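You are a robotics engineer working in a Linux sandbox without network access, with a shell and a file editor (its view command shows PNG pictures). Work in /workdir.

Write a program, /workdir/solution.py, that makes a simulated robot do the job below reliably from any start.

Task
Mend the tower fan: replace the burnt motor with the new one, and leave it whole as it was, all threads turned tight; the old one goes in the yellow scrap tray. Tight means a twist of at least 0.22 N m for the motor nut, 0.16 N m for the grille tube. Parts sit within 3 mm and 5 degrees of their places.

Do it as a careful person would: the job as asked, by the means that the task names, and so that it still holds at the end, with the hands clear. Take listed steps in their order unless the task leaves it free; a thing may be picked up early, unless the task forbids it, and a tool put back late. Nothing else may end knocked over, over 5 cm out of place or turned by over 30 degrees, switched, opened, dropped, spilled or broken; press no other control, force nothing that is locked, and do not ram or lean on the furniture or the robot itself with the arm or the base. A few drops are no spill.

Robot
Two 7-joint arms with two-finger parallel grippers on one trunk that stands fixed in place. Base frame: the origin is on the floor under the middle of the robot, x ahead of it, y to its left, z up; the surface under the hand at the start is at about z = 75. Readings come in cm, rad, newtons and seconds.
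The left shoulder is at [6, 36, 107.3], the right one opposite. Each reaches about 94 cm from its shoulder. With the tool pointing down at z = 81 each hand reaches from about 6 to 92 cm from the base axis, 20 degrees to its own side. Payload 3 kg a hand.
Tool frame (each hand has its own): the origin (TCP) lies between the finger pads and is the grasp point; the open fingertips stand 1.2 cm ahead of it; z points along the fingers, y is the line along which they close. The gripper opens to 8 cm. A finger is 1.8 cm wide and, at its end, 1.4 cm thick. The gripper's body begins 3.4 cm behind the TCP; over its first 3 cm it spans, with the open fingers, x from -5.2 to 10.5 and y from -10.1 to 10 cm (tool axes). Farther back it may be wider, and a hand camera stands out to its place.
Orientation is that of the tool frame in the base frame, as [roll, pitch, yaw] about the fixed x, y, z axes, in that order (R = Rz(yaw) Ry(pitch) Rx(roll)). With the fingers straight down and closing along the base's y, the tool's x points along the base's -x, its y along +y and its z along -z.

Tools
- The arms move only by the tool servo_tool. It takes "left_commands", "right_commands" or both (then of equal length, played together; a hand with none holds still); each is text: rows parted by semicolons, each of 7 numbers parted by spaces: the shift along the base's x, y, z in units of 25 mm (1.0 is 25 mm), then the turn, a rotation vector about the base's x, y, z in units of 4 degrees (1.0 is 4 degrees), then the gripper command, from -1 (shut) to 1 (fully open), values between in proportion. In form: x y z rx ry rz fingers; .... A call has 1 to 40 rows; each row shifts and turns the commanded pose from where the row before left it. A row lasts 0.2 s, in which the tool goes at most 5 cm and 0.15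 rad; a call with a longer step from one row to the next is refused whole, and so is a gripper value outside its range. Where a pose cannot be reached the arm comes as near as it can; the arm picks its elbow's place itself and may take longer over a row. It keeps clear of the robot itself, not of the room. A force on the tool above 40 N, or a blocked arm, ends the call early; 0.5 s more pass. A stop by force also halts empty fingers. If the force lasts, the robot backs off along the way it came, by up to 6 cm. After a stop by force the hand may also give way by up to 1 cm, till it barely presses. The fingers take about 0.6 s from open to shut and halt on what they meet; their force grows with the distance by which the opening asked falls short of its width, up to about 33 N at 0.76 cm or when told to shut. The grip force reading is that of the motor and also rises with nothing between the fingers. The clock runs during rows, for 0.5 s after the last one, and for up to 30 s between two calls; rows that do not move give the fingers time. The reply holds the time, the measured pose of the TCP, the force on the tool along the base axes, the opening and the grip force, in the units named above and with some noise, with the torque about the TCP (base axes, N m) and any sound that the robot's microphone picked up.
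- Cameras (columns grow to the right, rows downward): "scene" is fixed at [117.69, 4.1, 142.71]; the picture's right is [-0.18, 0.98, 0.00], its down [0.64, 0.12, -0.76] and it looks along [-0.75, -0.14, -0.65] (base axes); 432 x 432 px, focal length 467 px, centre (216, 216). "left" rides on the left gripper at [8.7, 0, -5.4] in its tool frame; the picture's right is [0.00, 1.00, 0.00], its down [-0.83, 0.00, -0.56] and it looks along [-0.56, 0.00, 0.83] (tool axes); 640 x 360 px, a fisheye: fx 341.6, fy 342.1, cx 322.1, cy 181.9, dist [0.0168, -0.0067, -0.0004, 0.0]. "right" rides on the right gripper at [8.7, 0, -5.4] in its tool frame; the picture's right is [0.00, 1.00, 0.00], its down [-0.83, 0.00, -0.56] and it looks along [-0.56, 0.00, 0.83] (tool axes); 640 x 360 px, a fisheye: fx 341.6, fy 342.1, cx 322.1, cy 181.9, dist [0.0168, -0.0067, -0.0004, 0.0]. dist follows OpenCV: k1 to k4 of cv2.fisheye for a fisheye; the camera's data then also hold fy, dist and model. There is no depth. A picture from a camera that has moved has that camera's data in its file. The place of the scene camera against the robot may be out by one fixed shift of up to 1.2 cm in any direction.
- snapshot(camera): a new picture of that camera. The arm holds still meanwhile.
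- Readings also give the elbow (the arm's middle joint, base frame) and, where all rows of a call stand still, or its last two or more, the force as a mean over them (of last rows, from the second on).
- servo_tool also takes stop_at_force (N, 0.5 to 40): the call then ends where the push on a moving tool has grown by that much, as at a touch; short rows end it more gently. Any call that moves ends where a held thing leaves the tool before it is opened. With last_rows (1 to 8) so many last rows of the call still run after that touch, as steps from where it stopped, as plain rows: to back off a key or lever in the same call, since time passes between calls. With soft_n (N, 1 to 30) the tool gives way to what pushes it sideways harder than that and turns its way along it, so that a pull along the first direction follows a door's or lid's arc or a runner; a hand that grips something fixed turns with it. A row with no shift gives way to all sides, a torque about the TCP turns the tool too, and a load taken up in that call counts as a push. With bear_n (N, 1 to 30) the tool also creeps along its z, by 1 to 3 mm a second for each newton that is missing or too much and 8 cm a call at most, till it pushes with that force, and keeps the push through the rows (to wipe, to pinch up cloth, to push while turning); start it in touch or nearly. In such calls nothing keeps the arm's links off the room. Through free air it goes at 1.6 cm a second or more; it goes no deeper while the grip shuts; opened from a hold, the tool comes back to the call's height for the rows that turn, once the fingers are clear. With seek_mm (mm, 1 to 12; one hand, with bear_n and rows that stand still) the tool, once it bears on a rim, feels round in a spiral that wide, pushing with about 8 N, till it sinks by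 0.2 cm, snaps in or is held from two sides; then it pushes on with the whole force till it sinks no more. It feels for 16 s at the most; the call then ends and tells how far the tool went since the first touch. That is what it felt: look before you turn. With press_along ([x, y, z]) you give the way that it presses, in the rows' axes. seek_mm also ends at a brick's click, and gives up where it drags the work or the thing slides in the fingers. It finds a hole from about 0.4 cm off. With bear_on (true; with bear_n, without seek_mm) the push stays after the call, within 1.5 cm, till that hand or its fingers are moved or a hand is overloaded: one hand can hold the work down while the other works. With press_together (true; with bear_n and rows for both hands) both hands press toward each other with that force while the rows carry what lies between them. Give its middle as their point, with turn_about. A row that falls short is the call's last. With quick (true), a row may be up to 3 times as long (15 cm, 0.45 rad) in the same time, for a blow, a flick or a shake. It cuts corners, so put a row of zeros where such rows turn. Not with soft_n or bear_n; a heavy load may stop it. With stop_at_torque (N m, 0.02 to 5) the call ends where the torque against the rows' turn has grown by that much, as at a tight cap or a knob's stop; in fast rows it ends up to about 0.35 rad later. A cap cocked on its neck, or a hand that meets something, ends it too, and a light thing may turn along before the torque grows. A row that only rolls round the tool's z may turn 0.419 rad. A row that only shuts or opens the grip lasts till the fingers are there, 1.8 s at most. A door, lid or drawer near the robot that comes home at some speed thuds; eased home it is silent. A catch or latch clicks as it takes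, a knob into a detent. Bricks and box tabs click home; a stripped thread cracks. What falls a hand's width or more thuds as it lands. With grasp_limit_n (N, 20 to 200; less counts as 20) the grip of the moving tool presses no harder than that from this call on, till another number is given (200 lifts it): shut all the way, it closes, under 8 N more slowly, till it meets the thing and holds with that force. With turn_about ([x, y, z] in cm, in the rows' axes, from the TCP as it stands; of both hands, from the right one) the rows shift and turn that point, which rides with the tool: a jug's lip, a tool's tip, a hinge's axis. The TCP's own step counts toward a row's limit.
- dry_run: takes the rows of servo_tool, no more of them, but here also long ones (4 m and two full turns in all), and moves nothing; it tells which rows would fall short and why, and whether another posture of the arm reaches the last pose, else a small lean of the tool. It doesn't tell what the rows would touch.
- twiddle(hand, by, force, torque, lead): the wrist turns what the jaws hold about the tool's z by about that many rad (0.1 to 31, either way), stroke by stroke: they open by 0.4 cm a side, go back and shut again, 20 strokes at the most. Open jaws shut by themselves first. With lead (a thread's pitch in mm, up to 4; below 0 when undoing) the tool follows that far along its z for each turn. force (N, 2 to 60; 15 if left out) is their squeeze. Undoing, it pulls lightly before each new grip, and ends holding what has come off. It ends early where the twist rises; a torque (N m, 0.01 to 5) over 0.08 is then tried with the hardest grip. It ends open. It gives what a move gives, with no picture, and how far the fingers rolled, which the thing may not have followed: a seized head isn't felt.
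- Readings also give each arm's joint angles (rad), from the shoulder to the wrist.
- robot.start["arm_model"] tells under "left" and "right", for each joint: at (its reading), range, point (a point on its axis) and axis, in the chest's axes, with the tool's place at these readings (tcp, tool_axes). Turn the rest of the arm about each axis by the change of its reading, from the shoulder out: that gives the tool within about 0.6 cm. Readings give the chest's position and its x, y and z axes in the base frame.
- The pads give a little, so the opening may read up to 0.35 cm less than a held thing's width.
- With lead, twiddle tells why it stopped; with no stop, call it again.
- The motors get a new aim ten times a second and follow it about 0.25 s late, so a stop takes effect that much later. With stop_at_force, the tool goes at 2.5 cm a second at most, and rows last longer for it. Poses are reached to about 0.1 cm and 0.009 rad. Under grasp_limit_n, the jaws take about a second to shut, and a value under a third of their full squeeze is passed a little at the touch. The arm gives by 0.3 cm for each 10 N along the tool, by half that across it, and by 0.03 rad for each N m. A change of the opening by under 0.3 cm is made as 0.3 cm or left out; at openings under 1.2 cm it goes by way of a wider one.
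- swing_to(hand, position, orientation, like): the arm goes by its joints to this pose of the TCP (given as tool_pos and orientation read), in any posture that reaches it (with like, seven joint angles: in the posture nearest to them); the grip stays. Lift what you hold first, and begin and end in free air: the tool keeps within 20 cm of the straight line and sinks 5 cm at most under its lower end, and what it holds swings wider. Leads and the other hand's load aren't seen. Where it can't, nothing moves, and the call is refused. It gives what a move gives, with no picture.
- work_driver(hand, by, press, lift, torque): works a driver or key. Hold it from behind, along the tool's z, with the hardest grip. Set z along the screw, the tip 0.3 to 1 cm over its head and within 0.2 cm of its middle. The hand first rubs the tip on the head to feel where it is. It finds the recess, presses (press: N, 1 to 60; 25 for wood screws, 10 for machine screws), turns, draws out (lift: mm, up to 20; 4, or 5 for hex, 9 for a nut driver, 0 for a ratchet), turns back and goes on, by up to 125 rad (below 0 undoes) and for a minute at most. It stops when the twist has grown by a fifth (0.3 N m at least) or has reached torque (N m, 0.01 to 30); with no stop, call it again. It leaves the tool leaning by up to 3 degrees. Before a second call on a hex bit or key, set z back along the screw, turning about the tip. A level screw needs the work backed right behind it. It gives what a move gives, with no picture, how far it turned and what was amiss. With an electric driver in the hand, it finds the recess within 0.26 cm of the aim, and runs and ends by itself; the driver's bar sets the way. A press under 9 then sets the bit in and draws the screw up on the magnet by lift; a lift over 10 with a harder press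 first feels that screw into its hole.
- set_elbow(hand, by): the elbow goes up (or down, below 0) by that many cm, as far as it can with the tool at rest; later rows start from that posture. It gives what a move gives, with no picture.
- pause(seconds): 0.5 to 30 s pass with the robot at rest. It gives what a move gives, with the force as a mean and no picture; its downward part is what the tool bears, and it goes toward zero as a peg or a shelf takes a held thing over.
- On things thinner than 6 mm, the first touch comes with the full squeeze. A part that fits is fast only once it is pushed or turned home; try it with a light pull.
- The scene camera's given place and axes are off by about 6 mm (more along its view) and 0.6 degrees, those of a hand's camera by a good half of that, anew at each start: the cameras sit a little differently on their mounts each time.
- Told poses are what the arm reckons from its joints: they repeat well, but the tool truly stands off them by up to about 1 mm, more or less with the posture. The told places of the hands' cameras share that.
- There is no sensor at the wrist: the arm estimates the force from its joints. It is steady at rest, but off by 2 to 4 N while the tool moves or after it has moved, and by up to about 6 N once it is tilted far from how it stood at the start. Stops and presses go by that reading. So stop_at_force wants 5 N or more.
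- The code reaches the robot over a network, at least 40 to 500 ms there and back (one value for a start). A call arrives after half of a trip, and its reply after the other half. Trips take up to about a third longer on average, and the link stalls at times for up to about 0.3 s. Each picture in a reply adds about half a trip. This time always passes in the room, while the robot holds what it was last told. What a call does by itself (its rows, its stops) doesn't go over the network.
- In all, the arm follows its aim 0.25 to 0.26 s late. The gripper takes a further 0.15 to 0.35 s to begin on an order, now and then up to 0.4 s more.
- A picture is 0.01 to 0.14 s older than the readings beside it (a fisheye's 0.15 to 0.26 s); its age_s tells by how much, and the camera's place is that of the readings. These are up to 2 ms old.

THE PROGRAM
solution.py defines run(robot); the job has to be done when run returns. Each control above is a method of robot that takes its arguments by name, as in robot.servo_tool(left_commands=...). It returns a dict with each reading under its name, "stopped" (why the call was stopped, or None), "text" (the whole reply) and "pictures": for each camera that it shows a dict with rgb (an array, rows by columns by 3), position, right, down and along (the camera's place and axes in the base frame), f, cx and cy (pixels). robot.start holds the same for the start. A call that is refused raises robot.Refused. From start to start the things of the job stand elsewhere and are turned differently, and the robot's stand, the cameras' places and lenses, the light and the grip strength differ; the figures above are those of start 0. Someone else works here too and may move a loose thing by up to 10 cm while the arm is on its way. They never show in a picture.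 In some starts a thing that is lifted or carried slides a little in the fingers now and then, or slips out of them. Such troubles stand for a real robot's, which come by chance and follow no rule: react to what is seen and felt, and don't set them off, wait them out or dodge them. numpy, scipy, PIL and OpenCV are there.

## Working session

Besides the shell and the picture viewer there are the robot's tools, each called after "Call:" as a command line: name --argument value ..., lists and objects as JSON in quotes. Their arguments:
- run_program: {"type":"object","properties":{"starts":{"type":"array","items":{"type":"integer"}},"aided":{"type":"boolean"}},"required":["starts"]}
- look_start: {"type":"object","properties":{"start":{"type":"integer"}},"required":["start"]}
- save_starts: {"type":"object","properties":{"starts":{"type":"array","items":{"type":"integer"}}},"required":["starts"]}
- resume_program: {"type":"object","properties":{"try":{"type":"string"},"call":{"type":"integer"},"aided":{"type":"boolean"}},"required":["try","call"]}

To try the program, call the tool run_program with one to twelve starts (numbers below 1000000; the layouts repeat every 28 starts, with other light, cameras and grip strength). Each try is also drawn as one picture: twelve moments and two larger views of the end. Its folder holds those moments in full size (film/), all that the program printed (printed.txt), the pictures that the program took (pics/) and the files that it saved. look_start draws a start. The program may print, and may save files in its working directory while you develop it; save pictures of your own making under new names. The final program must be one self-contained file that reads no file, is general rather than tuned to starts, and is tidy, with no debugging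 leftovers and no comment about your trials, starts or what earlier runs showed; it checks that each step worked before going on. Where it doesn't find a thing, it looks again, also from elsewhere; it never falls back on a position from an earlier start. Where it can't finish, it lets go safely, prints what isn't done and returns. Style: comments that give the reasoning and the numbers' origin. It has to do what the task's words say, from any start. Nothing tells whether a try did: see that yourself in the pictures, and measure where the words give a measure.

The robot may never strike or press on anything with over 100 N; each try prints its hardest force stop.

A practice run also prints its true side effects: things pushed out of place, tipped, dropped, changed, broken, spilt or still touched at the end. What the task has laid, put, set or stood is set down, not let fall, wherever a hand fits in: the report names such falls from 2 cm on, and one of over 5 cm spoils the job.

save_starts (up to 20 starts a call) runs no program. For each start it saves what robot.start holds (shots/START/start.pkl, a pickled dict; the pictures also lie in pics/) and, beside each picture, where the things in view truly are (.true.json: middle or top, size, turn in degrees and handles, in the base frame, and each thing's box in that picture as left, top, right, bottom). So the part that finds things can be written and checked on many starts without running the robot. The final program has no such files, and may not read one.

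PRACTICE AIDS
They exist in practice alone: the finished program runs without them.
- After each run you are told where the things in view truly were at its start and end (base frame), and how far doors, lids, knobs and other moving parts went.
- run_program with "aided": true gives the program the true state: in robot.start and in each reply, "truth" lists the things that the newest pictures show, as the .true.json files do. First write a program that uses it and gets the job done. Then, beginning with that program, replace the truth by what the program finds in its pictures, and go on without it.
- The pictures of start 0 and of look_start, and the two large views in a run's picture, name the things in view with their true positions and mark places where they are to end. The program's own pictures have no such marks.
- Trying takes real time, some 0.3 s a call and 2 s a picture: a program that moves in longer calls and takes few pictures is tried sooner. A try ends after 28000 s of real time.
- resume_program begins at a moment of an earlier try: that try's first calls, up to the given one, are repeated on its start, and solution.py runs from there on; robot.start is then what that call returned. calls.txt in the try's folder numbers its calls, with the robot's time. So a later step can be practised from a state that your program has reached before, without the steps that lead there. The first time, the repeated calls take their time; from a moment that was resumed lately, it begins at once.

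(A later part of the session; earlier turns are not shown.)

```bash
cd /workdir; cat src/25_fit.py; cat src/10_parts.py
```

```text
# ---------------------------------------------------------------- parts in pictures

def hidden_by(cylinders, points, eye, margin):
    """Which points the eye cannot see for the cylinders (all in the part's own axes)."""
    way = eye - points
    a = (way[..., :2] ** 2).sum(-1) + 1e-9
    b = (way[..., :2] * points[..., :2]).sum(-1)
    rise = np.where(np.abs(way[..., 2]) < 1e-9, 1e-9, way[..., 2])
    hidden = np.zeros(a.shape, bool)
    for radius, low, high in cylinders:
        square = b * b - a * ((points[..., :2] ** 2).sum(-1) - (radius + margin) ** 2)
        root = np.sqrt(np.maximum(square, 0))
        t0, t1 = (low - margin - points[..., 2]) / rise, (high + margin - points[..., 2]) / rise
        enter = np.maximum(np.maximum((-b - root) / a, np.minimum(t0, t1)), 0)
        leave = np.minimum(np.minimum((-b + root) / a, np.maximum(t0, t1)), 1)
        hidden |= (square > 0) & (enter < leave)
    return hidden


def in_sight(view, points, others):
    """Which points are in the picture and not behind one of the other parts."""
    seen = view.shows(points)
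    for part, pose in others.items():
        seen &= ~hidden_by(part.cylinders, pose.local(points), pose.local(view.eye), 0.1)
    return seen


def outline(rings, eye, spacing):
    """Points along a convex body's outline as the eye sees it, and the outline's direction there."""
    points = np.vstack([ring_points(r, z, circle(96)) for r, z in rings])
    seen = (points - eye) @ frame_about(unit(unit(points - eye).mean(0)))
    flat = seen[:, :2] / np.maximum(seen[:, 2:], 0.1)
    order = cv2.convexHull(flat.astype(np.float32), returnPoints=False).ravel()
    order = np.append(order, order[0])
    run = np.append(0, np.cumsum(np.linalg.norm(np.diff(flat[order], axis=0), axis=1)))
    stops = np.arange(0, run[-1], spacing)
    here, ahead = (np.column_stack([np.interp(s, run, c) for c in points[order].T])
                   for s in (stops, (stops + 0.2 * spacing) % run[-1]))
    return here, unit(ahead - here + 1e-9)


def visible_edges(view, part, pose, others):
    """The part's edges that the picture should show: points and directions in its own axes."""
    eye, cylinders = pose.local(view.eye), part.cylinders
    spacing = 4 / view.pic["f"]                     # one point every four pixels
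    pieces = []
    for i, rings in enumerate(part.bodies):
        points, ways = outline(rings, eye, spacing)
        rest = [c for c in cylinders[:i] + cylinders[i + 1:] if c[2] > cylinders[i][1]]
        pieces.append((points, ways, ~hidden_by(rest, points, eye, 0.08)))
    for mark in part.wall_marks + part.end_marks:
        angles = circle(int(2 * np.pi * mark[0] / (spacing * np.linalg.norm(eye - [0, 0, mark[1]]))) + 6)
        points = ring_points(*mark, angles)
        facing = ring_points(1, 0, angles) if mark in part.wall_marks else UP if mark[1] else -UP
        seen = ((unit(eye - points) * facing).sum(1) > 0.2) & ~hidden_by(cylinders, points + 0.12 * facing, eye, 0)
        pieces.append((points, ring_points(1, 0, angles + np.pi / 2), seen))
    points, ways, seen = (np.concatenate(p) for p in zip(*pieces))
    seen &= (points[:, 2] <= part.unclear[0]) | (points[:, 2] >= part.unclear[1])
    seen &= in_sight(view, pose.place(points), others)
    return points[seen], ways[seen]


class EdgeMatch:
    """The edges of a part at some pose, each paired with the clearest edge near it in the picture."""

    def __init__(self, view, part, pose, others, reach):
        self.points, ways = visible_edges(view, part, pose, others)
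        world = pose.place(self.points)
        pixels = view.project(world)
        along = unit(view.project(pose.place(self.points + 0.02 * ways)) - pixels + 1e-9)
        self.normals = along[:, ::-1] * [1, -1]
        offsets, strength = view.find_edges(pixels, self.normals, reach) if len(pixels) else np.zeros((2, 0))
        self.targets = pixels + offsets[:, None] * self.normals
        self.weights = np.clip((strength - 0.1) / 0.4, 0, 1)     # grain stays under 0.1, outlines pass 0.5
        # Blades, ribs and lobes keep a true edge up to 0.07 cm off the turned profile.
        near = np.abs(offsets) < np.maximum(1.3, 0.07 * view.pic["f"] / np.linalg.norm(world - view.eye, axis=1))
        self.support = (self.weights * near).sum() / max(len(pixels), 20)

    def errors(self, view, pose):
        return self.weights * ((view.project(pose.place(self.points)) - self.targets) * self.normals).sum(1)


def fit_edges(scene, slack, reach):
    """The numbers x for which the parts of scene(x) lie best on the pictures' edges.

    scene(x) lists (view, part, pose, others); slack tells how far each number is likely to be from 0.
    """
    slack = np.asarray(slack, float)
    moves = np.diag(slack)[slack > 0]
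    amounts = np.zeros(len(moves))
    for span in (reach, 0.7 * reach, 0.4 * reach, 3, 2):
        span = max(round(span), 2)
        matches = [EdgeMatch(*item, span) for item in scene(amounts @ moves)]

        def errors(a):
            return np.concatenate([m.errors(item[0], item[2]) for m, item in zip(matches, scene(a @ moves))])

        now = errors(amounts)
        slopes = np.column_stack([(errors(amounts + step) - now) / 1e-3 for step in 1e-3 * np.eye(len(moves))])
        change = np.zeros(len(moves))
        for _ in range(6):
            # Far misses count less.  Neighbouring points err alike, so each counts as 2 px unsure.
            weights = 0.25 / (1 + ((now + slopes @ change) / max(0.7, span / 4)) ** 2)
            change = np.linalg.solve(slopes.T @ (slopes * weights[:, None]) + np.eye(len(moves)),
                                     -slopes.T @ (weights * now) - amounts)
        amounts += change
    return amounts @ moves


def colour_score(view, part, feet, axis, others, ground=None):
    """How well the picture's colours agree with the part standing at each of these feet (0 to 1)."""
    frame = frame_about(axis)
    eyes = ((view.eye - feet) @ frame)[:, None]
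    total = weight = 0
    for colour, points, normals in part.patches:
        world = feet[:, None] + points @ frame.T
        seen = ((unit(eyes - points) * normals).sum(-1) > 0.2) & in_sight(view, world, others)
        seen &= ~hidden_by(part.cylinders, points + 0.25 * normals, eyes, 0)
        count = seen.sum(1)
        share = np.minimum(count / 3, 1)
        total = total + share * (view.sample(colour, world)[0] * seen).sum(1) / np.maximum(count, 1)
        weight = weight + share
    score = total / np.maximum(weight, 0.5 * len(part.patches))
    if ground is None:
        return score
    # The ground must show all round the part: that tells it from the drawings on the leaflet.
    # A lying part hides more of it from a near camera.
    out = 0.6 + part.radius * (1 + 0.4 * np.hypot(*axis[:2]))
    world = feet[:, None] + np.vstack([ring_points(out, z, circle(12)) for z in (0, part.height)]) @ frame.T
    world[..., 2] = feet[:, None, 2] + part.lowest(Pose(np.zeros(3), axis))[2]
    local = (world - feet[:, None]) @ frame
    seen = in_sight(view, world, others) & ~hidden_by(part.cylinders, local, eyes, 0.2)
    around = (view.sample(ground, world)[0] * seen).sum(1) / np.maximum(seen.sum(1), 6)
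    return score * np.minimum(around / 0.7, 1)


@dataclass
class Sighting:
    pose: Pose
    edges: float                                    # the share of its edges that the picture shows
    colours: float

    @property
    def score(self):
        return self.edges * self.colours

    @property
    def sure(self):
        return self.edges > 0.5 and self.colours > 0.4 and self.score > 0.33


def rated(view, part, pose, others):
    return Sighting(pose, EdgeMatch(view, part, pose, others, 2).support,
                    colour_score(view, part, pose.foot[None], pose.axis, others)[0])


def measure(view, part, guess, others, slack, axes=np.eye(3), pivot=None, miss=0.5):
    """Fit the part's edges, from a guess that misses by up to so many cm.  The slack is as for Pose.nudged."""
    pivot = guess.foot if pivot is None else pivot
    reach = np.clip(miss * view.pic["f"] / np.linalg.norm(view.eye - guess.at(part.height / 2)), 4, 16)
    change = fit_edges(lambda x: [(view, part, guess.nudged(x, axes, pivot), others)], slack, reach)
    return rated(view, part, guess.nudged(change, axes, pivot), others)


def best_sighting(sightings):
    """The best of the sure sightings, or None."""
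    return max((s for s in sightings if s and s.sure), key=lambda s: s.score, default=None)


STANDING, LYING = [UP], list(ring_points(1, 0, circle(24)))


def search(view, part, centre, radius, others, ground="table", axes=STANDING):
    """Look for the part within the radius of the centre: on the centre's height, with one of these axes."""
    step = min(part.radius / 2.5, 1.0)
    spots = disc_points(centre, radius, step)
    if axes is LYING:
        # So many axes take long, so they are only tried where one of the part's colours shows.
        middles = spots[:, None] + disc_points(part.radius * UP, 0.3, 0.3)
        likeness = np.max([np.multiply(*view.sample(colour, middles)) for colour, *_ in part.bands], axis=(0, 2))
        spots = spots[likeness > 0.3]
    else:
        spots = spots[view.shows(spots) | view.shows(spots + part.height * UP)]

    def rate(places, axis):
        return colour_score(view, part, part.foot_over(places, axis), axis, others, ground)

    scores, sightings = np.array([rate(spots, axis) for axis in axes]), []
    slack = (0.7, 0.7, 0, 0, 0, 10 * (axes is LYING))
    while len(sightings) < 3 * len(axes) and scores.max(initial=0) > 0.25:
        which, where = np.unravel_index(np.argmax(scores), scores.shape)
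        axis, near = axes[which], disc_points(spots[where], 2.5 * step, step / 3)
        fine = rate(near, axis)
        guess = Pose(part.foot_over(near[fine >= 0.93 * fine.max()].mean(0), axis), axis)
        for _ in range(3 if axes is LYING else 1):  # colours place a lying part roughly, so its fit is repeated
            sightings.append(measure(view, part, guess, others, slack, pivot=guess.at(part.height / 2)))
            guess = sightings[-1].pose
        scores[which, apart(spots, spots[where]) < part.radius + 1] = 0
        scores[scores < 0.7 * fine.max()] = 0
    return best_sighting(sightings)


def search_perched(views, part, centre, others):
    """The pose of a part that rests at any slant on the fan at this centre, from several pictures; or None."""
    step = min(part.radius / 2.5, 1.0)
    middles = np.vstack([disc_points(centre + z * UP, BASE.radius + part.height / 2, step)
                         for z in np.arange(part.radius, 8 + part.height / 2, step)])
    for other, pose in others.items():
        middles = middles[part_distance(other, pose, middles) > 0]
    for view in views:
        middles = middles[np.max([view.sample(colour, middles)[0] for colour, *_ in part.patches], axis=0) > 0.3]

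    def fitted(pose):
        pivot = pose.at(part.height / 2)
        change = fit_edges(lambda x: [(view, part, pose.nudged(x, np.eye(3), pivot), others) for view in views],
                           [0.5] * 3 + [12] * 3, 7)
        ratings = [rated(view, part, pose.nudged(change, np.eye(3), pivot), others) for view in views]
        return Sighting(ratings[0].pose, *np.mean([(r.edges, r.colours) for r in ratings], axis=0))

    sightings = []
    for axis in np.vstack([UP] + [ring_points(np.sin(tilt), np.cos(tilt), circle(12)) for tilt in (0.5, 1, 1.5)]):
        feet = middles - part.height / 2 * axis
        scores = np.mean([colour_score(view, part, feet, axis, others) for view in views], axis=0)
        if scores.max(initial=0) > 0.4:
            sightings.append(fitted(Pose(feet[scores >= 0.9 * scores.max()].mean(0), axis, perched=True)))
    seen = best_sighting(fitted(s.pose) for s in sorted(sightings, key=lambda s: -s.score)[:6])
    if seen is None or seen.edges < 0.7:            # with so much freedom a wrong fit still gets 0.6
        return None
    return seen.pose if seen.pose.tilt > 8 else Pose(seen.pose.at(part.height / 2) - part.height / 2 * UP, UP, True)


# ---------------------------------------------------------------- the parts

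@dataclass(eq=False)
class Part:
    """A turned part.  Heights count along its axis from its underside."""
    name: str
    bodies: list                                    # convex pieces with a clear outline: (radius, height) rings
    cores: list = field(default_factory=list)       # pieces without one: (radius, from, to)
    wall_marks: list = field(default_factory=list)  # rings where the side shows an edge
    end_marks: list = field(default_factory=list)   # rings where an upper face or the underside does
    bands: list = field(default_factory=list)       # colours of the side: (colour, radius, from, to)
    lids: list = field(default_factory=list)        # colours of upper faces: (colour, radius, height)
    unclear: tuple = (0, 0)                         # heights between which its outline is of no use
    grip: float = 0.0                               # height of the TCP on the part for carrying it
    turning_grip: float = 0.0                       # and for turning it
    width: float = 0.0                              # what the gripper reads when it holds the part
    seat: float = 0.0                               # height of its underside in the fan, over the table
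    pitch: float = 0.0                              # of its thread
    turns: float = 0.0                              # from where the thread takes to its seat
    twist: float = 0.0                              # N m that make it tight, as the task gives them

    @cached_property
    def cylinders(self):
        return [(max(r for r, _ in body), body[0][1], body[-1][1]) for body in self.bodies] + self.cores

    @property
    def radius(self):
        return max(radius for radius, _, _ in self.cylinders)

    @property
    def height(self):
        return max(top for _, _, top in self.cylinders)

    @property
    def body_height(self):
        """Its height without a shaft or a pin."""
        return self.bodies[0][-1][1]

    @property
    def slide_room(self):
        """How far it can slide before its body leaves the fingertips, which stand 1.2 cm ahead of the TCP."""
        return self.body_height - self.grip + 1.3

    def half_height(self, upward):
        """Half of its upright size when its axis has this upward share: 1 standing, 0 lying."""
        return self.height / 2 * abs(upward) + self.radius * np.sqrt(max(1 - upward ** 2, 0))

    def foot_over(self, spot, axis):
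        """Its foot when it rests with this axis and its middle is over this spot on the ground."""
        return spot + self.half_height(axis[2]) * UP - self.height / 2 * axis

    def lowest(self, pose):
        """The point under its middle at the height of its lowest point."""
        return pose.at(self.height / 2) - self.half_height(pose.axis[2]) * UP

    @cached_property
    def patches(self):
        """Sample points of each coloured face: colour, points and outward normals."""
        found = []
        for colour, radius, low, high in self.bands:
            points = np.vstack([ring_points(radius, z, circle(12)) for z in (low, high)])
            found.append((colour, points, unit(points * [1, 1, 0])))
        for colour, radius, height in self.lids:
            found.append((colour, ring_points(radius, height, circle(12)), np.tile(UP, (12, 1))))
        return found


# The profiles are measured on pictures of the parts, to about 0.05 cm.
BASE = Part("base", [[(5.19, 0.6), (5.18, 2.0), (4.95, 2.4)]], cores=[(3.3, 2.4, 3.2), (1.75, 2.4, 4.0)],
            end_marks=[(2.9, 3.21)], bands=[("cream", 5.2, 1.0, 1.8)], lids=[("cream", 4.6, 2.6)])
CAN, BAND, SHAFT = [(1.21, 0.0), (1.21, 2.93)], [(1.21, 1.6), (1.21, 2.55)], [(0.37, 3.5), (0.37, 4.7)]
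# The new motor's can mirrors the table and shows no outline below its green band.
NEW_MOTOR = Part("new motor", [CAN, SHAFT], wall_marks=BAND, end_marks=[(1.21, 2.93)], unclear=(-1, 1.55),
                 bands=[("green", 1.2, 1.85, 2.3), ("brass", 0.37, 3.9, 4.4)], lids=[("steel", 0.9, 2.93)],
                 grip=2.9, width=2.37, seat=2.6)
OLD_MOTOR = Part("burnt motor", [CAN, SHAFT], wall_marks=BAND,
                 bands=[("soot", 1.2, 0.3, 1.2), ("red", 1.2, 1.85, 2.3)], lids=[("burnt", 0.9, 2.93)],
                 grip=2.9, width=2.37, seat=2.6)
SLEEVE = Part("motor sleeve", [[(1.65, 0.0), (1.65, 1.56)]], end_marks=[(1.65, 1.56), (0.46, 1.56), (1.25, 0.0)],
              bands=[("orange", 1.65, 0.3, 1.2)], lids=[("orange", 1.35, 1.56)], grip=1.65, width=3.26, seat=4.3)
NUT = Part("motor nut", [[(2.21, 0.0), (2.21, 3.17)]], end_marks=[(2.21, 3.17), (0.45, 3.17), (1.77, 0.0)],
           bands=[("grey", 2.2, 0.5, 2.6)], lids=[("grey", 1.8, 3.17)],
           grip=2.5, turning_grip=2.5, width=4.37, seat=3.0, pitch=0.2, turns=3.05, twist=0.22)
DRUM = Part("blower drum", [[(2.03, 0.0), (2.03, 8.6)]], cores=[(0.3, 8.6, 10.3)],
            wall_marks=[(2.03, 1.3), (2.03, 4.67), (2.03, 5.0)], end_marks=[(2.03, 8.6)],
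            bands=[("blue", 2.0, 0.6, 3.5), ("blue", 2.0, 5.5, 8.0)], lids=[("pale blue", 1.6, 8.6)],
            grip=7.6, width=4.0, seat=6.4)
# The cap spins on the tube at 0.1 to 0.2 N m, and the pads get past its rim only when the palm lies on it.
# So the turning grip aims 0.5 cm deeper than that and ends at the touch.  The tube is carried by its cap.
TUBE = Part("grille tube", [[(2.81, 0.0), (2.87, 12.33), (2.87, 15.05), (2.65, 15.3)]], wall_marks=[(2.87, 12.33)],
            bands=[("cream", 2.8, 0.9, 2.0), ("cream", 2.8, 11.7, 12.0), ("dark", 2.87, 12.8, 14.6)],
            lids=[("dark", 2.2, 15.3)], unclear=(3.0, 11.4),
            grip=13.8, turning_grip=11.35, width=5.66, seat=2.6, pitch=0.3, turns=2, twist=0.16)

# Colours as logarithms of red/green, blue/green and brightness, each less the table's value: that
# takes out the light and the camera's cast.  Middle and spread are measured on pictures.
COLOURS = {
    "bare table": ((0.02, -0.01, 0.0), (0.055, 0.04, 1.5)),
    "table": ((0.04, -0.02, 0.0), (0.08, 0.05, 1.5)),      # near a thing it takes on some of that thing's hue
    "floor": ((0.06, -0.27, 0.0), (0.05, 0.04, 1.5)),
    "cream": ((0.27, -0.245, 0.3), (0.055, 0.05, 0.9)),
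    "dark": ((0.19, -0.10, -0.6), (0.08, 0.055, 0.55)),
    "grey": ((0.165, -0.165, -0.1), (0.06, 0.05, 0.9)),
    "steel": ((0.22, -0.17, 0.3), (0.08, 0.08, 0.7)),
    "blue": ((-0.42, 0.42, -0.9), (0.3, 0.18, 1.4)),
    "pale blue": ((-0.12, 0.27, -0.35), (0.15, 0.11, 0.9)),
    "green": ((-0.7, -0.6, -0.75), (0.45, 0.3, 1.2)),
    "brass": ((0.38, -1.10, -0.6), (0.17, 0.55, 1.0)),
    "burnt": ((0.56, -0.65, -1.2), (0.15, 0.55, 0.65)),
    "soot": ((0.6, -1.05, -1.55), (0.35, 1.0, 0.6)),
    "red": ((1.0, -0.95, -1.1), (0.32, 0.95, 0.7)),
    "orange": ((0.8, -0.85, -0.3), (0.18, 0.5, 1.0)),
    "yellow": ((0.52, -1.6, -0.3), (0.12, 0.62, 1.1)),
}

TRAY_HALF = np.array([7.5, 5.5])            # the tray's half length and half width
TRAY_HEIGHT, TRAY_WALL, TRAY_FLOOR = 3.5, 0.6, 0.4


@dataclass
class Pose:
    """Where a part is: the middle of its underside, and its axis."""
    foot: np.ndarray
    axis: np.ndarray = field(default_factory=UP.copy)
    perched: bool = False                           # it has dropped on the fan and rests there anyhow

    @cached_property
    def frame(self):
        return frame_about(self.axis)

    @property
    def tilt(self):
        return np.degrees(np.arccos(np.clip(self.axis[2], -1, 1)))

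    @property
    def fallen(self):
        return self.tilt > 45

    @property
    def upset(self):
        return self.fallen or self.perched

    @property
    def heading(self):
        return np.degrees(np.arctan2(self.axis[1], self.axis[0]))

    def at(self, height):
        return self.foot + height * self.axis

    def place(self, local):
        return self.foot + local @ self.frame.T

    def local(self, points):
        return (points - self.foot) @ self.frame

    def nudged(self, change, axes, pivot):
        """The pose after a shift (change[:3]) and a turn about the pivot (change[3:]) along these axes."""
        spin = Rotation.from_rotvec(axes @ change[3:], degrees=True).as_matrix()
        return Pose(pivot + spin @ (self.foot - pivot) + axes @ change[:3], spin @ self.axis, self.perched)
```

```bash
cd /workdir; cat src/00_head.py src/20_view.py src/30_arm.py
```

```text
"""Mend the tower fan.

From the bottom up the fan is: base, motor, sleeve, motor nut (threaded), blower drum and grille
tube (threaded).  The bearing plate and the top cap stay on the tube.  One hand takes the parts
off and stands them on the table, swaps the motors and builds the fan up again.  The base is
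loose, so the hand presses it on the table while it turns a thread.

Everything is found with the hand cameras and looked at again just before it is touched, after
it is lifted and after it is let go.  Lengths are in cm, angles in degrees, forces in N.
"""
import re
from contextlib import suppress
from dataclasses import dataclass, field, replace
from functools import cached_property
from itertools import product

import cv2
import numpy as np
from scipy.spatial.transform import Rotation

TABLE = 75.0                                # height of the table top, from the robot's description
UP = np.array([0.0, 0.0, 1.0])


class Unfinished(Exception):
    """The job cannot be taken any further."""


class Mishap(Exception):
    """A step went otherwise than planned; it is begun again from a new look."""


class Cramped(Mishap):
    def __init__(self, part):
        super().__init__(f"the hand has no room at the {part.name}")
        self.part = part


def unit(v):
    v = np.asarray(v, float)
    return v / np.linalg.norm(v, axis=-1, keepdims=True)


def apart(a, b):
    """The level distance between points."""
    return np.linalg.norm(np.asarray(a)[..., :2] - np.asarray(b)[..., :2], axis=-1)


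def frame_about(axis):
    """A rotation whose third column is the given axis."""
    x = unit(np.cross([0, 1, 0] if abs(axis[1]) < 0.9 else [1, 0, 0], axis))
    return np.column_stack([x, np.cross(axis, x), axis])


def ring_points(radius, height, angles):
    return np.stack(np.broadcast_arrays(radius * np.cos(angles), radius * np.sin(angles), height), -1)


def circle(count):
    return np.linspace(0, 2 * np.pi, count, endpoint=False)


def grid(*axes):
    return np.stack(np.meshgrid(*axes, indexing="ij"), -1).reshape(-1, len(axes)).astype(float)


def disc_points(centre, radius, step):
    """A level grid of points round a centre."""
    offsets = step * np.arange(-int(radius / step), int(radius / step) + 1)
    points = grid(offsets, offsets, [0])
    return centre + points[np.linalg.norm(points, axis=1) <= radius]


# ---------------------------------------------------------------- pictures

# The hand camera's place and axes (right, down, along) in the tool frame, as its pictures tell them.
CAMERA_POS = np.array([8.66, 0, -5.41])
CAMERA_AXES = np.array([[0, 1, 0], [-0.8268, 0, -0.5625], [-0.5625, 0, 0.8268]])
# A finger's corners in the tool frame; y counts outward from the pad's face.
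FINGER = np.array([(x, y, z) for x in (-0.9, 0, 0.9) for y, z in
                   [(0, 1.2), (1.4, 1.2), (0, -1.0), (1.55, -0.6), (2.5, -2.0), (1.6, -3.4), (3.4, -3.4)]])


def finger_points(opening, side, swell=0.0):
    points = FINGER + swell * np.sign(FINGER - [0, 1, -0.8])
    return (points + [0, opening / 2, 0]) * [1, side, 1]


def log_colours(rgb):
    logs = np.log(cv2.GaussianBlur(rgb.astype(np.float32), (0, 0), 1.0) + 3)
    return np.stack([logs[..., 0] - logs[..., 1], logs[..., 2] - logs[..., 1], logs.mean(-1)], -1)


def table_colour(rgb):
    """The colour of the table in a picture from high up, where it is the one large blue thing."""
    colours = log_colours(rgb)
    blueness = colours[..., 1] - colours[..., 0]
    return np.median(colours[blueness > np.percentile(blueness, 85) - 0.15], axis=0)


class View:
    """A hand camera's picture, with the place of the camera and of the tool that carries it."""

    def __init__(self, pic, opening, white, mount_error):
        self.pic = pic
        self.height, self.width = pic["rgb"].shape[:2]
        self.told_axes = Rotation.from_matrix([pic["right"], pic["down"], pic["along"]]).as_matrix()
        self.tool_rot = self.told_axes.T @ CAMERA_AXES
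        self.tool_pos = pic["position"] - self.tool_rot @ CAMERA_POS
        self.remount(mount_error)
        self.colours = log_colours(pic["rgb"]) - white
        self.likenesses = {}
        # Edges are measured on the square root of the brightness, so that dark parts count too.
        self.smooth = cv2.GaussianBlur(np.sqrt(pic["rgb"].astype(np.float32) + 4), (0, 0), 0.8)
        self.usable = np.zeros((self.height, self.width), np.uint8)
        self.usable[3:-3, 3:-3] = 1
        for side in (-1, 1):
            corners = self.project(self.tool_pos + finger_points(opening, side, 0.2) @ self.tool_rot.T)
            cv2.fillConvexPoly(self.usable, cv2.convexHull(corners.round().astype(np.int32)), 0)

    def remount(self, error):
        """Allow for a camera that sits off its told place by a shift and a turn (tool axes)."""
        self.eye = self.pic["position"] + self.tool_rot @ error[:3]
        self.axes = self.told_axes @ Rotation.from_rotvec(self.tool_rot @ error[3:], degrees=True).as_matrix().T

    def project(self, points):
        """Pixels of points in the base frame (OpenCV's fisheye model)."""
        c = (points - self.eye) @ self.axes.T
        rho = np.hypot(c[..., 0], c[..., 1]) + 1e-9
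        theta = np.minimum(np.arctan2(rho, c[..., 2]), 1.5)
        t2, k = theta * theta, self.pic["dist"]
        scale = theta * (1 + t2 * (k[0] + t2 * (k[1] + t2 * (k[2] + t2 * k[3])))) / rho
        return np.stack([self.pic["cx"] + self.pic["f"] * scale * c[..., 0],
                         self.pic["cy"] + self.pic["fy"] * scale * c[..., 1]], -1)

    def sample(self, colour, points):
        """How like the colour the picture is at these points (0 to 1), and whether it shows them."""
        if colour not in self.likenesses:
            middle, spread = np.float32(COLOURS[colour])
            self.likenesses[colour] = 1 / (1 + ((((self.colours - middle) / spread) ** 2).sum(-1) / 2.5) ** 3)
        rows, columns = self.indices(points)
        return self.likenesses[colour][rows, columns], self.usable[rows, columns] > 0

    def shows(self, points):
        return self.usable[self.indices(points)] > 0

    def indices(self, points):
        """Rows and columns of points; what is out of the picture lands on its unusable border."""
        pixels = self.project(points) + 0.5
        return (np.clip(pixels[..., 1], 0, self.height - 1).astype(int),
                np.clip(pixels[..., 0], 0, self.width - 1).astype(int))

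    def find_edges(self, pixels, normals, reach):
        """The clearest edge within reach pixels along each normal: its offset and strength."""
        steps = np.arange(-reach - 1, reach + 1.01, 0.5)
        at = (pixels[:, None] + steps[:, None] * normals[:, None]).astype(np.float32)
        along = np.float32(normals[:, None, ::-1] * [1, -1])
        colours = sum(cv2.remap(self.smooth, at + k * along, None, cv2.INTER_CUBIC,
                                borderMode=cv2.BORDER_REPLICATE) for k in (-1, 0, 1)) / 3
        slope = np.linalg.norm(colours[:, 2:] - colours[:, :-2], axis=2)
        before, mid, after, steps = slope[:, :-2], slope[:, 1:-1], slope[:, 2:], steps[2:-2]
        peaks = np.where((mid >= before) & (mid >= after), mid, 0)
        best = np.argmax(peaks * np.exp(-0.5 * (steps / reach) ** 2), axis=1)
        b, m, a, strength = (x[np.arange(len(best)), best] for x in (before, mid, after, peaks))
        fraction = np.clip((a - b) / np.maximum(2 * (2 * m - a - b), 1e-6), -0.5, 0.5)
        return steps[best] + 0.5 * fraction, strength


# ---------------------------------------------------------------- the arms

DOWN = np.diag([-1.0, 1.0, -1.0])           # the tool's axes with the fingers straight down
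# From the arm model: the wrist joint lies this far back from the TCP and this far off the tool's
# axis.  It gets 71.9 cm from the shoulder at the most, and is kept just short of that.
WRIST_BACK, WRIST_OFF, STRETCH = 20.7, 8.8, 71.2
# The last joint turns 164 degrees either way from a middle that lies 45 degrees to one side.
ROLL_MIDDLE, ROLL_SPAN = {"left": -45, "right": 45}, 140
GIVE = 0.065                                # a press takes the aim so many cm under the tool for each N (measured)
ROW_SHIFT, ROW_TURN = 2.5, 4.0              # the units of servo_tool's rows


@dataclass
class Tool:
    """A pose of the tool.  Its closing direction stays level; a lean over 0 raises the camera's side."""
    pos: np.ndarray
    yaw: float
    lean: float = 0.0

    @cached_property
    def rot(self):
        yaw, lean = Rotation.from_rotvec([[0, 0, self.yaw], [0, self.lean, 0]], degrees=True).as_matrix()
        return yaw @ DOWN @ lean

    def at_height(self, z):
        return Tool(np.append(self.pos[:2], z), self.yaw, self.lean)

    def raised(self, dz):
        return self.at_height(self.pos[2] + dz)

    def toward(self, other, share):
        return Tool(*(a + share * (b - a) for a, b in
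                      [(self.pos, other.pos), (self.yaw, other.yaw), (self.lean, other.lean)]))


def tool_for(hold, foot, yaw):
    """The tool pose at which a part, held at this pose in the tool frame, stands upright on this foot."""
    lean = np.degrees(np.arctan2(hold.axis[0], -hold.axis[2]))
    return Tool(foot - Tool(foot, yaw, lean).rot @ hold.foot, yaw, lean)


def stood_back(tool):
    """A hand that leans its camera down looks farther out; from this pose it sees what is under the tool."""
    return replace(tool, pos=tool.pos - 0.5 * min(tool.lean, 0) * unit(tool.rot[:, 0] * [1, 1, 0]))


class Arm:
    """One arm with its gripper and its camera."""

    def __init__(self, robot, side):
        self.robot, self.side, self.reply = robot, side, robot.start
        self.shoulder = robot.start["chest position"] + np.array(robot.start["arm_model"][side]["point"][0])
        self.asked_opening = min(self.opening, 8.0)
        self.white = table_colour(robot.start["pictures"][side]["rgb"])
        self.mount_error, self.calibrated = np.zeros(6), False
        self.sag = 0.0                              # how far a press has left its aim under the tool
        self.sounds = []                            # a pop is the cap coming off, a snap is its going home

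    def reading(self, name):
        return np.array(self.reply[f"{self.side}_{name}"], float)

    @property
    def pos(self):
        return self.reading("tool_pos")

    @property
    def rot(self):
        return Rotation.from_euler("xyz", self.reading("orientation")).as_matrix()

    @property
    def opening(self):
        return float(self.reading("grip_width"))

    @property
    def tool(self):
        rot = self.rot
        return self.unwound(Tool(self.pos, *np.degrees(np.arctan2([-rot[0, 1], rot[2, 0]], [rot[1, 1], -rot[2, 2]]))))

    def outward(self, pos):
        return unit((pos - self.shoulder) * [1, 1, 0])

    def heading(self, pos):
        way = self.outward(pos)
        return np.degrees(np.arctan2(way[1], way[0]))

    def middle_yaw(self, pos):
        return self.heading(pos) + ROLL_MIDDLE[self.side]

    def unwound(self, tool):
        """The same pose, with its yaw counted the way the wrist gets there."""
        middle = self.middle_yaw(tool.pos)
        return Tool(tool.pos, middle + (tool.yaw - middle + 180) % 360 - 180, tool.lean)

    def wrist(self, tool):
        along, outward = tool.rot[:, 2], self.outward(tool.pos)
        return tool.pos - WRIST_BACK * along - WRIST_OFF * unit(outward - (outward @ along) * along)

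    def spare_reach(self, tool):
        return STRETCH - np.linalg.norm(self.wrist(tool) - self.shoulder)

    def elbow_swing(self):
        """How far the elbow stands out of the upright plane through the shoulder and the wrist, as an angle."""
        line, elbow = unit(self.wrist(self.tool) - self.shoulder), self.reading("elbow") - self.shoulder
        aside = unit(np.cross(UP, line))
        return np.degrees(np.arctan2(abs(elbow @ aside), elbow @ np.cross(line, aside)))

    def drawn_in(self, tool):
        """The pose, brought nearer to the shoulder if it is out of reach."""
        while self.spare_reach(tool) < 0:
            tool = replace(tool, pos=tool.pos + (self.spare_reach(tool) - 0.02) * self.outward(tool.pos))
        return tool

    def between(self, start, end, share):
        """A pose on the way from start to end.  The way bends in where a turning, leaning hand would not reach."""
        return end if share > 0.9999 else self.drawn_in(start.toward(end, share))

    def view(self, reply):
        return View(reply["pictures"][self.side], self.opening, self.white, self.mount_error)

    def play(self, steps, rests, **options):
        """Run rows of a shift and a rotation vector each; tells whether something stopped them."""
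        if steps and self.sag and "bear_n" not in options:
            steps, self.sag = [np.append(self.sag * UP, np.zeros(3))] + steps, 0.0
        rows = [np.append(step[:3] / ROW_SHIFT, step[3:] / ROW_TURN) for step in steps] + [np.zeros(6)] * rests
        texts = [" ".join(f"{v:.5f}" for v in [*row, self.asked_opening / 4 - 1]) for row in rows]
        for first in range(0, len(texts), 40):
            commands = {f"{self.side}_commands": ";".join(texts[first:first + 40])}
            self.reply = self.robot.servo_tool(**commands, **options)
            if "bear_n" in options:
                self.sag = GIVE * options["bear_n"]
            self.sounds += re.findall(r"\b(?:pop|snap)\b", self.reply["text"])
            if self.reply["stopped"]:
                if "left the tool" in self.reply["stopped"]:
                    raise Mishap("it slipped out of the fingers")
                if "blocked" in self.reply["stopped"]:
                    # The links have no force stop, so another try would only press harder.
                    raise Unfinished("the arm has met something")
                return True
        return False

    def go(self, *stops, step=3.5):
        """Through free air from pose to pose, easing in and out of each."""
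        if self.elbow_swing() > 55 or "blocked" in str(self.reply["stopped"]):
            # Dodging the other arm swings the elbow so far out that it would sweep into things.
            self.reply = self.robot.set_elbow(hand=self.side, by=30)
        here, rot, steps = self.tool, self.rot, []
        for stop in map(self.unwound, stops):
            swing = np.hypot(stop.yaw - here.yaw, stop.lean - here.lean)
            count = int(max(np.linalg.norm(stop.pos - here.pos) / step, swing / 7.5) * 1.3) + 1
            pace = np.minimum(1, 0.4 * np.minimum(np.arange(count) + 1, count - np.arange(count)))
            pos = here.pos
            for share in np.cumsum(pace) / pace.sum():
                tool = self.between(here, stop, share)
                turn = Rotation.from_matrix(tool.rot @ rot.T).as_rotvec(degrees=True)
                pieces = int(max(np.linalg.norm(tool.pos - pos) / 4.5, np.linalg.norm(turn) / 8.2)) + 1
                steps += [np.append(tool.pos - pos, turn) / pieces] * pieces
                pos, rot = tool.pos, tool.rot
            here = stop
        if self.play(steps, 2):
            raise Mishap("the arm was stopped: " + self.reply["stopped"])
        if np.linalg.norm(self.pos - here.pos) > 1:
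            raise Mishap("the arm fell short of its goal")

    def shift(self, by, step=0.5, **options):
        count = int(np.linalg.norm(by) / step) + 1
        return self.play([np.append(by, [0, 0, 0]) / count] * count, 1, **options)

    def lower_to(self, z, step=0.5, force=8):
        """Go straight down; tells whether the tool met something."""
        return self.shift((z - self.pos[2]) * UP, step, stop_at_force=force)

    def spin(self, angle, step, rests=0, **options):
        count = int(abs(angle) / step) + 1
        return self.play([np.append([0, 0, 0], angle * UP) / count] * count, rests, **options)

    def set_opening(self, opening):
        self.asked_opening = min(opening, 8.0)
        self.play([], 1)
```

```bash
cd /workdir; cat src/40_room.py; cat dev/vv.py; cat dev/wrap.py; cat probe.sh; cat dev/ed.py
```

```text
# ---------------------------------------------------------------- the room

def hand_body():
    """Balls (centre in the tool frame, radius) that fill the hand behind its fingers.

    The spans are those of the robot's description; the camera and the box across from it are narrow.
    Their outer corners stand back, as measured by lowering the leaning hand on the table.
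    """
    points = np.vstack([grid(np.linspace(-2.6, 2.6, 5), np.linspace(-10.1, 10.1, 17), [-3.4, -6, -9]),
                        grid([-5.2, -3.9], np.linspace(-3, 3, 5), [-3.4, -6.5, -10]),
                        grid(np.linspace(3.9, 10.5, 6), np.linspace(-2, 2, 4), [-3.4, -8])])
    points[:, 2] = np.minimum(points[:, 2], np.minimum(4.4 - points[:, 0], 0.9 + points[:, 0]))
    return np.vstack([np.column_stack([points, np.zeros(len(points))]), grid([0], [0], [-12, -16, -20], [5.5])])


HAND_BODY = hand_body()
PLAY, LEAST_PLAY = 1.8, 0.8                 # the fingers open this much wider than the part; less where cramped
MAP_CORNER, MAP_SIZE = np.array([10, -100]), (120, 201)     # 1 cm cells over all that the arms reach


def arm_balls(arm, tool, opening):
    """Centres and radii of the balls that fill the fingers, the hand and the wrist."""
    fingers = np.vstack([finger_points(opening, side) for side in (-1, 1)])
    centres = tool.pos + np.vstack([fingers, HAND_BODY[:, :3]]) @ tool.rot.T
    forearm = arm.wrist(tool) + np.outer([0, 8, 16], unit(0.4 * UP - arm.outward(tool.pos)))
    return np.vstack([centres, forearm]), np.concatenate([np.zeros(len(fingers)), HAND_BODY[:, 3], [7, 6, 6]])


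def box_distance(beyond):
    """Signed distance to a box, from how far a point lies beyond its faces on each axis."""
    return np.linalg.norm(np.maximum(beyond, 0), axis=-1) + np.minimum(beyond.max(-1), 0)


def part_distance(part, pose, points):
    local = pose.local(points)
    out, z = np.hypot(local[:, 0], local[:, 1]), local[:, 2]
    # Pins count as 1 cm in radius, lest they pass between the points that stand for the hand.
    return np.min([box_distance(np.column_stack([out - max(radius, 1.0), np.maximum(low - z, z - high)]))
                   for radius, low, high in part.cylinders], axis=0)


@dataclass
class Tray:
    centre: np.ndarray                              # on the table
    axes: np.ndarray                                # columns: long way, short way, up

    def place(self, local):
        return self.centre + local @ self.axes.T

    def beyond_rim(self, points):
        return box_distance(np.abs((points - self.centre) @ self.axes)[..., :2] - TRAY_HALF)

    def wall_distance(self, points):
        """Distance to its walls, which count as thicker than they are for the same reason as pins."""
        aside = np.abs(self.beyond_rim(points) + TRAY_WALL / 2) - TRAY_WALL
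        return box_distance(np.column_stack([aside, points[:, 2] - TABLE - TRAY_HEIGHT]))

    def is_gone(self, view, others):
        """Whether the picture shows a good part of the place of its rim, and the rim is not there."""
        rim = grid(np.linspace(-1, 1, 9), np.linspace(-1, 1, 7))
        rim = rim[np.abs(rim).max(1) == 1] * (TRAY_HALF - 0.7)
        rim = self.place(np.column_stack([rim, np.full(len(rim), TRAY_HEIGHT - 0.3)]))
        seen = in_sight(view, rim, others)
        return seen.sum() > 10 and view.sample("yellow", rim)[0][seen].mean() < 0.75


def search_tray(view):
    """The tray, if the picture shows enough of it: its footprint is yellow at its foot and at its rim."""
    step = 0.5
    cells = grid(*(c + np.arange(0, n, step) for c, n in zip(MAP_CORNER, MAP_SIZE)), [TABLE])
    yellow = np.ones(len(cells), bool)
    for height in (0.3, TRAY_HEIGHT):
        likeness, shown = view.sample("yellow", cells + height * UP)
        yellow &= shown & (likeness > 0.4)
    mask = yellow.reshape(int(MAP_SIZE[0] / step), -1).astype(np.uint8)
    mask = cv2.morphologyEx(cv2.morphologyEx(mask, cv2.MORPH_OPEN, np.ones((2, 2))), cv2.MORPH_DILATE, np.ones((9, 9)))
    labels = cv2.connectedComponents(mask)[1].ravel()
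    yellow &= labels > 0
    if yellow.sum() * step ** 2 < 60:               # about a third of its footprint
        return None
    yellow &= labels == np.bincount(labels[yellow]).argmax()
    centre, size, angle = cv2.minAreaRect(cells[yellow, :2].astype(np.float32))
    if np.abs(np.sort(size)[::-1] - 2 * TRAY_HALF).max() > 1.5:
        return None
    angle += 90 * (size[0] < size[1])
    return Tray(np.append(centre, TABLE), Rotation.from_euler("z", angle, degrees=True).as_matrix())


class Room:
    """What is known of the table and of the things on it."""

    def __init__(self):
        self.loose = {}                             # the poses of the parts that stand by themselves
        self.stack = [OLD_MOTOR, SLEEVE, NUT, DRUM, TUBE]       # the parts on the base, from the bottom up
        self.tray = None
        self.cells = grid(*(c + np.arange(n) for c, n in zip(MAP_CORNER, MAP_SIZE)), [TABLE])
        self.table = np.zeros(len(self.cells), bool)            # where the table top has been seen
        self.air = self.table.copy()                            # where it or the floor has: no wall, no leaflet
        self.margins = {}
        self.barred, self.blocked = [], []          # spots and tool poses at which something unknown was met

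    def pose(self, part):
        return Pose(self.loose[BASE].foot + part.seat * UP) if part in self.stack else self.loose[part]

    def place_of(self, part):
        if part in self.stack:
            return "fan"
        return "tray" if self.tray and self.tray.beyond_rim(self.loose[part].foot) < 0 else "table"

    def remove(self, part):
        self.loose.pop(part, None)
        self.stack = [other for other in self.stack if other is not part]

    def put(self, part, pose=None):
        """Note that the part is at this pose, or else on top of the fan."""
        self.remove(part)
        if pose is None:
            self.stack.append(part)
        else:
            self.loose[part] = pose

    def fits_on_top(self, part):
        """Whether the part is the one that belongs on top of what is on the base now."""
        order = {OLD_MOTOR: 0, NEW_MOTOR: 0, SLEEVE: 1, NUT: 2, DRUM: 3, TUBE: 4}
        return BASE in self.loose and order.get(part) == sum(other is not part for other in self.stack)

    def top(self, *without):
        """The height of the fan's highest point."""
        return TABLE + max([BASE.height] + [p.seat + p.height for p in self.stack if p not in without])

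    def things(self, *without):
        parts = list(self.loose) + (self.stack if BASE in self.loose and BASE not in without else [])
        return {part: self.pose(part) for part in parts if part not in without}

    def shape(self, part):
        """The base counts with all that is on it."""
        if part is not BASE:
            return part
        extra = [(radius, p.seat + low, p.seat + high) for p in self.stack for radius, low, high in p.cylinders]
        return replace(BASE, cores=BASE.cores + extra)

    def take_in(self, view):
        """Extend the map by a picture; the place under a known thing is table too."""
        near = apart(self.cells, view.eye) < 2.0 * (view.eye[2] - TABLE)
        for colour, layer in (("bare table", self.table), ("floor", self.air)):
            likeness, shown = view.sample(colour, self.cells)
            layer |= near & shown & (likeness > 0.7)
        for part, pose in self.loose.items():
            self.table |= apart(self.cells, pose.foot) < part.radius + 2
        if self.tray:
            self.table |= self.tray.beyond_rim(self.cells) < 2
        self.air |= self.table
        self.margins = {}

    def margin(self, layer, points):
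        """How far the points lie inside the "table" or the "air" part of the map; below 0 outside."""
        if layer not in self.margins:
            mask = cv2.medianBlur(getattr(self, layer).reshape(MAP_SIZE).astype(np.uint8), 5)
            mask = cv2.morphologyEx(mask, cv2.MORPH_CLOSE, np.ones((5, 5)))
            inside, outside = (cv2.distanceTransform(m, cv2.DIST_L2, 5) for m in (mask, 1 - mask))
            self.margins[layer] = inside - outside
        index = np.clip(np.round(points[..., :2] - MAP_CORNER).astype(int), 0, np.subtract(MAP_SIZE, 1))
        return self.margins[layer][index[..., 0], index[..., 1]]

    def gaps(self, centres, radii, *without):
        """The least distance of these balls from each thing."""
        distances = [part_distance(part, pose, centres) for part, pose in self.things(*without).items()]
        distances += [self.tray.wall_distance(centres)] if self.tray else []
        return np.array([(d - radii).min() for d in distances] + [np.inf])

    def elbow_room(self, points):
        """How far the points keep from the leaflet and the walls.  The leaflet leans back, so height helps."""
        return (self.margin("air", points) + 0.2 * (points[:, 2] - TABLE)).min()

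    def crowding(self, arm, tool, part, width=None):
        """How cramped the hand is round the part: 0 in the open, infinite if it is out of reach or hits."""
        if arm.spare_reach(tool) < 0 or abs(arm.unwound(tool).yaw - arm.middle_yaw(tool.pos)) > ROLL_SPAN:
            return np.inf
        if any(apart(tool.pos, other.pos) < 3 and abs(tool.rot[:, 1] @ other.rot[:, 1]) > 0.97
               and abs(tool.lean - other.lean) < 10 for other in self.blocked):
            return np.inf
        centres, radii = arm_balls(arm, tool, (width or part.width) + LEAST_PLAY)
        gaps = self.gaps(centres, radii, part)
        if gaps.min() < 0 or (centres[:, 2] - radii).min() < TABLE:
            return np.inf
        return (np.maximum(2.8 - np.append(gaps, self.elbow_room(centres[radii == 0])), 0) ** 2).sum()

    def opening_for(self, arm, tool, part, width=None):
        """The opening for fingers that stand round the part: as wide as its neighbours allow."""
        width = width or part.width
        gap = self.gaps(*arm_balls(arm, tool, width + PLAY), part).min()
        return width + np.clip(PLAY + 2 * (gap - 0.3), LEAST_PLAY, PLAY)

    def spots(self, part, start, size):
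        """Costs and places for a part that needs this radius: best are those out of the way and near the start."""
        cells = self.cells[(self.cells[:, :2] % 2 == 0).all(1)]
        cells = cells[self.margin("table", cells) > size + 2]
        shortfalls = [0.7 * (8 - self.margin("table", cells)), 0.7 * (12 - self.margin("air", cells))]
        free = np.ones(len(cells), bool)
        for other, pose in self.loose.items():
            if other is not part:
                gap = part_distance(other, pose, cells + 1.5 * UP) - size
                # The hand's body passes over low things, but needs room beside tall ones.
                shortfalls.append((9 if max(part.height, other.height) > 6 else 5) - gap)
                free &= gap > 2
        gap = self.tray.beyond_rim(cells) - size
        shortfalls.append((7 if part.height > 6 else 5) - gap)
        free &= gap > 2
        for spot in self.barred:
            free &= apart(cells, spot) > size + 6
        costs = (np.maximum(shortfalls, 0) ** 2).sum(0) + 0.1 * apart(cells, start)
        return sorted(zip(costs[free], cells[free]), key=lambda option: option[0])


import sys,pickle; sys.path.insert(0,'dev')
from core import *
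def load(run,n):
    d=pickle.load(open('%s/v%03d.pkl'%(run,n),'rb')); d['pic']=dict(d['pic']); d['pic']['rgb']=cv2.imdecode(d['pic']['rgb'],1)
    d['view']=View(d['pic'],d['opening'],d['white'],d['err']); return d


# ================= development logging (not part of the final program)
import pickle as _pk, time as _tm, traceback as _tb
np.set_printoptions(precision=2, suppress=True, linewidth=220)
_N={'tower fan base':(BASE,2),'new motor':(NEW_MOTOR,2.4),'burnt motor':(OLD_MOTOR,2.4),'motor sleeve':(SLEEVE,.78),'motor nut':(NUT,1.6),'blower drum':(DRUM,5.15),'grille tube':(TUBE,6.6)}
_print=print; _LOG=open('log.txt','w'); _SPY=[None]
def print(*a):
    _print(*a,file=_LOG,flush=True); t=' '.join(map(str,a))
    if not t.startswith(('   ','finding','taking','putting the b','fitting')): _print('[%s]'%(_SPY[0] and _SPY[0].n),t)
class _Spy:
    def __init__(s,r): s.r=r; s.start=r.start; s.Refused=r.Refused; s.truth={}; s.n=0; s.pics=0; s.note(r.start)
    def note(s,r):
        s.now={t['name']:t for t in r.get('truth') or []}; s.truth.update(s.now)
    def servo_tool(s,**k):
        t0=_tm.time(); r=s.r.servo_tool(**k); t0=_tm.time()-t0; s.n+=1; h='left' if 'left_commands' in k else 'right'
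        rows=np.array([[float(v) for v in x.split()] for x in k[h+'_commands'].split(';')])
        R=Rotation.from_euler('xyz',r[h+'_orientation']).as_matrix()
        tail=[l.replace('the force on the tool changed by as much as was asked','FORCE').split('; the commanded')[0][:150]+(' heard'+l.split('heard')[1] if 'heard' in l[150:] else '') for l in r['text'].split('\n') if not l.startswith(('left_','right_','chest','time','stops so','head pan')) and 'joints allow' not in l]
        print('   #%d %.0fs(%.0f) %s n%d d%s t%.0f -> %s y%.1f l%.1f F%s T%s w%.2f E%s'%(s.n,r['time'],t0,h[0],len(rows),rows[:,:3].sum(0)*2.5,rows[:,5].sum()*4,np.array(r[h+'_tool_pos']),np.degrees(np.arctan2(-R[0,1],R[1,1])),np.degrees(np.arcsin(R[2,0])),np.array(r[h+'_ft_force']),np.array(r[h+'_ft_torque']),r[h+'_grip_width'],np.round(r[h+'_elbow']).astype(int)),*['%s=%s'%(a,b) for a,b in k.items() if 'comm' not in a],'|'.join(tail))
        return r
    def set_elbow(s,**k):
        r=s.r.set_elbow(**k); s.n+=1; print('SET ELBOW',r[k['hand']+'_elbow']); return r
    def snapshot(s,**k):
        r=s.r.snapshot(**k); s.n+=1; s.pics+=1; s.note(r); s.last=r; return r
    def __getattr__(s,n): return getattr(s.r,n)
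def _err(spy,part,pose):
    for n,t in spy.now.items():
        if n in _N and _N[n][0].name==part.name: return 'err%s tilt%s yaw%s'%(pose.at(_N[n][1])-t['centre'],t.get('tilt'),t['yaw'])
    return ''
_look=Bench.look
def _l(self):
    before={p:q.foot for p,q in self.room.loose.items()}; tray=self.room.tray
    v=_look(self); spy=self.robot
    d=dict(pic={**v.pic,'rgb':cv2.imencode('.png',v.pic['rgb'])[1]},opening=self.arm.opening,white=self.arm.white,err=self.arm.mount_error,truth=list(spy.now.values()),held=self.held and (self.held.name,self.hold.foot,self.hold.axis),stack=[p.name for p in self.room.stack],loose={p.name:(q.foot,q.axis,q.perched) for p,q in self.room.loose.items()})
    _pk.dump(d,open('v%03d.pkl'%spy.n,'wb')); print('   #%d look'%spy.n,*['NOTICED %s %s->%s'%(p.name,before[p],q.foot) for p,q in self.room.loose.items() if p in before and apart(before[p],q.foot)>1.5],'TRAY %s'%self.room.tray.centre if self.room.tray is not tray else ''); return v
Bench.look=_l
_bs=best_sighting; _lastS=[None]
def best_sighting(ss):
    ss=[s for s in ss if s]; _lastS[0]=max(ss,key=lambda s:s.score,default=None); return _bs(ss)
_ms=measure; _lastM=[None]
def measure(*a,**k): _lastM[0]=_ms(*a,**k); return _lastM[0]
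def _q(s): return 'e%.2f c%.2f'%(s.edges,s.colours) if s else 'nothing'
_sight=Bench.sight
def _s(self,view,part):
    p=_sight(self,view,part); print('      sight',part.name,p and p.foot,_q(_lastS[0]),_err(self.robot,part,p) if p else 'FAILED'); return p
Bench.sight=_s
_sh=Bench.sight_slide
def _h(self,view):
    _lastS[0]=None; p=_sh(self,view); w=lambda h:Pose(view.tool_pos+view.tool_rot@h.foot,view.tool_rot@h.axis)
    print('      held',self.held.name,'slide %.2f'%p,'best other',_q(_lastS[0]),'nominal',_err(self.robot,self.held,w(self.hold))); return p
Bench.sight_slide=_h
_cal=Bench.calibrate
def _c(self,arm,part):
    _cal(self,arm,part); print('      calibrated',self.arm.side,self.arm.mount_error,_err(self.robot,part,self.room.loose[part]))
Bench.calibrate=_c
_run=run
def run(robot):
    t0=_tm.time(); spy=_SPY[0]=_Spy(robot)
    try: _run(spy)
    except Exception: print(_tb.format_exc())
    print('REAL %.0f s, cpu %.0f s, calls %d, pics %d'%(_tm.time()-t0,_tm.process_time(),spy.n,spy.pics))
_att=Job.attempt
def _a(self,step,*args):
    try: return _att(self,step,*args)
    except (Mishap,Unfinished): raise
    except Exception: print(_tb.format_exc()); raise
Job.attempt=_a
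_sp=search_perched
def search_perched(views,part,*a):
    p=_sp(views,part,*a); print('      perched',part.name,p and (p.at(part.height/2),round(p.tilt),round(p.heading)),_q(_lastS[0])); return p
_go=Arm.go
def _g(self,*a,**k):
    try: return _go(self,*a,**k)
    finally:
        if self.elbow_swing()>40: print('      swing %.0f'%self.elbow_swing())
Arm.go=_g
#!/bin/bash
# probe.sh < harness   (src + dev wrap + harness that overrides _run)
cd /workdir; cat src/*.py dev/wrap.py - > solution.py; python3 -m py_compile solution.py; rm -rf __pycache__
def sub(f,a,b):
    import glob
    f=glob.glob('/workdir/src/%s*.py'%f)[0] if len(f)==2 else f
    s=open(f).read(); assert s.count(a)==1,(f,s.count(a),a); open(f,'w').write(s.replace(a,b))
```

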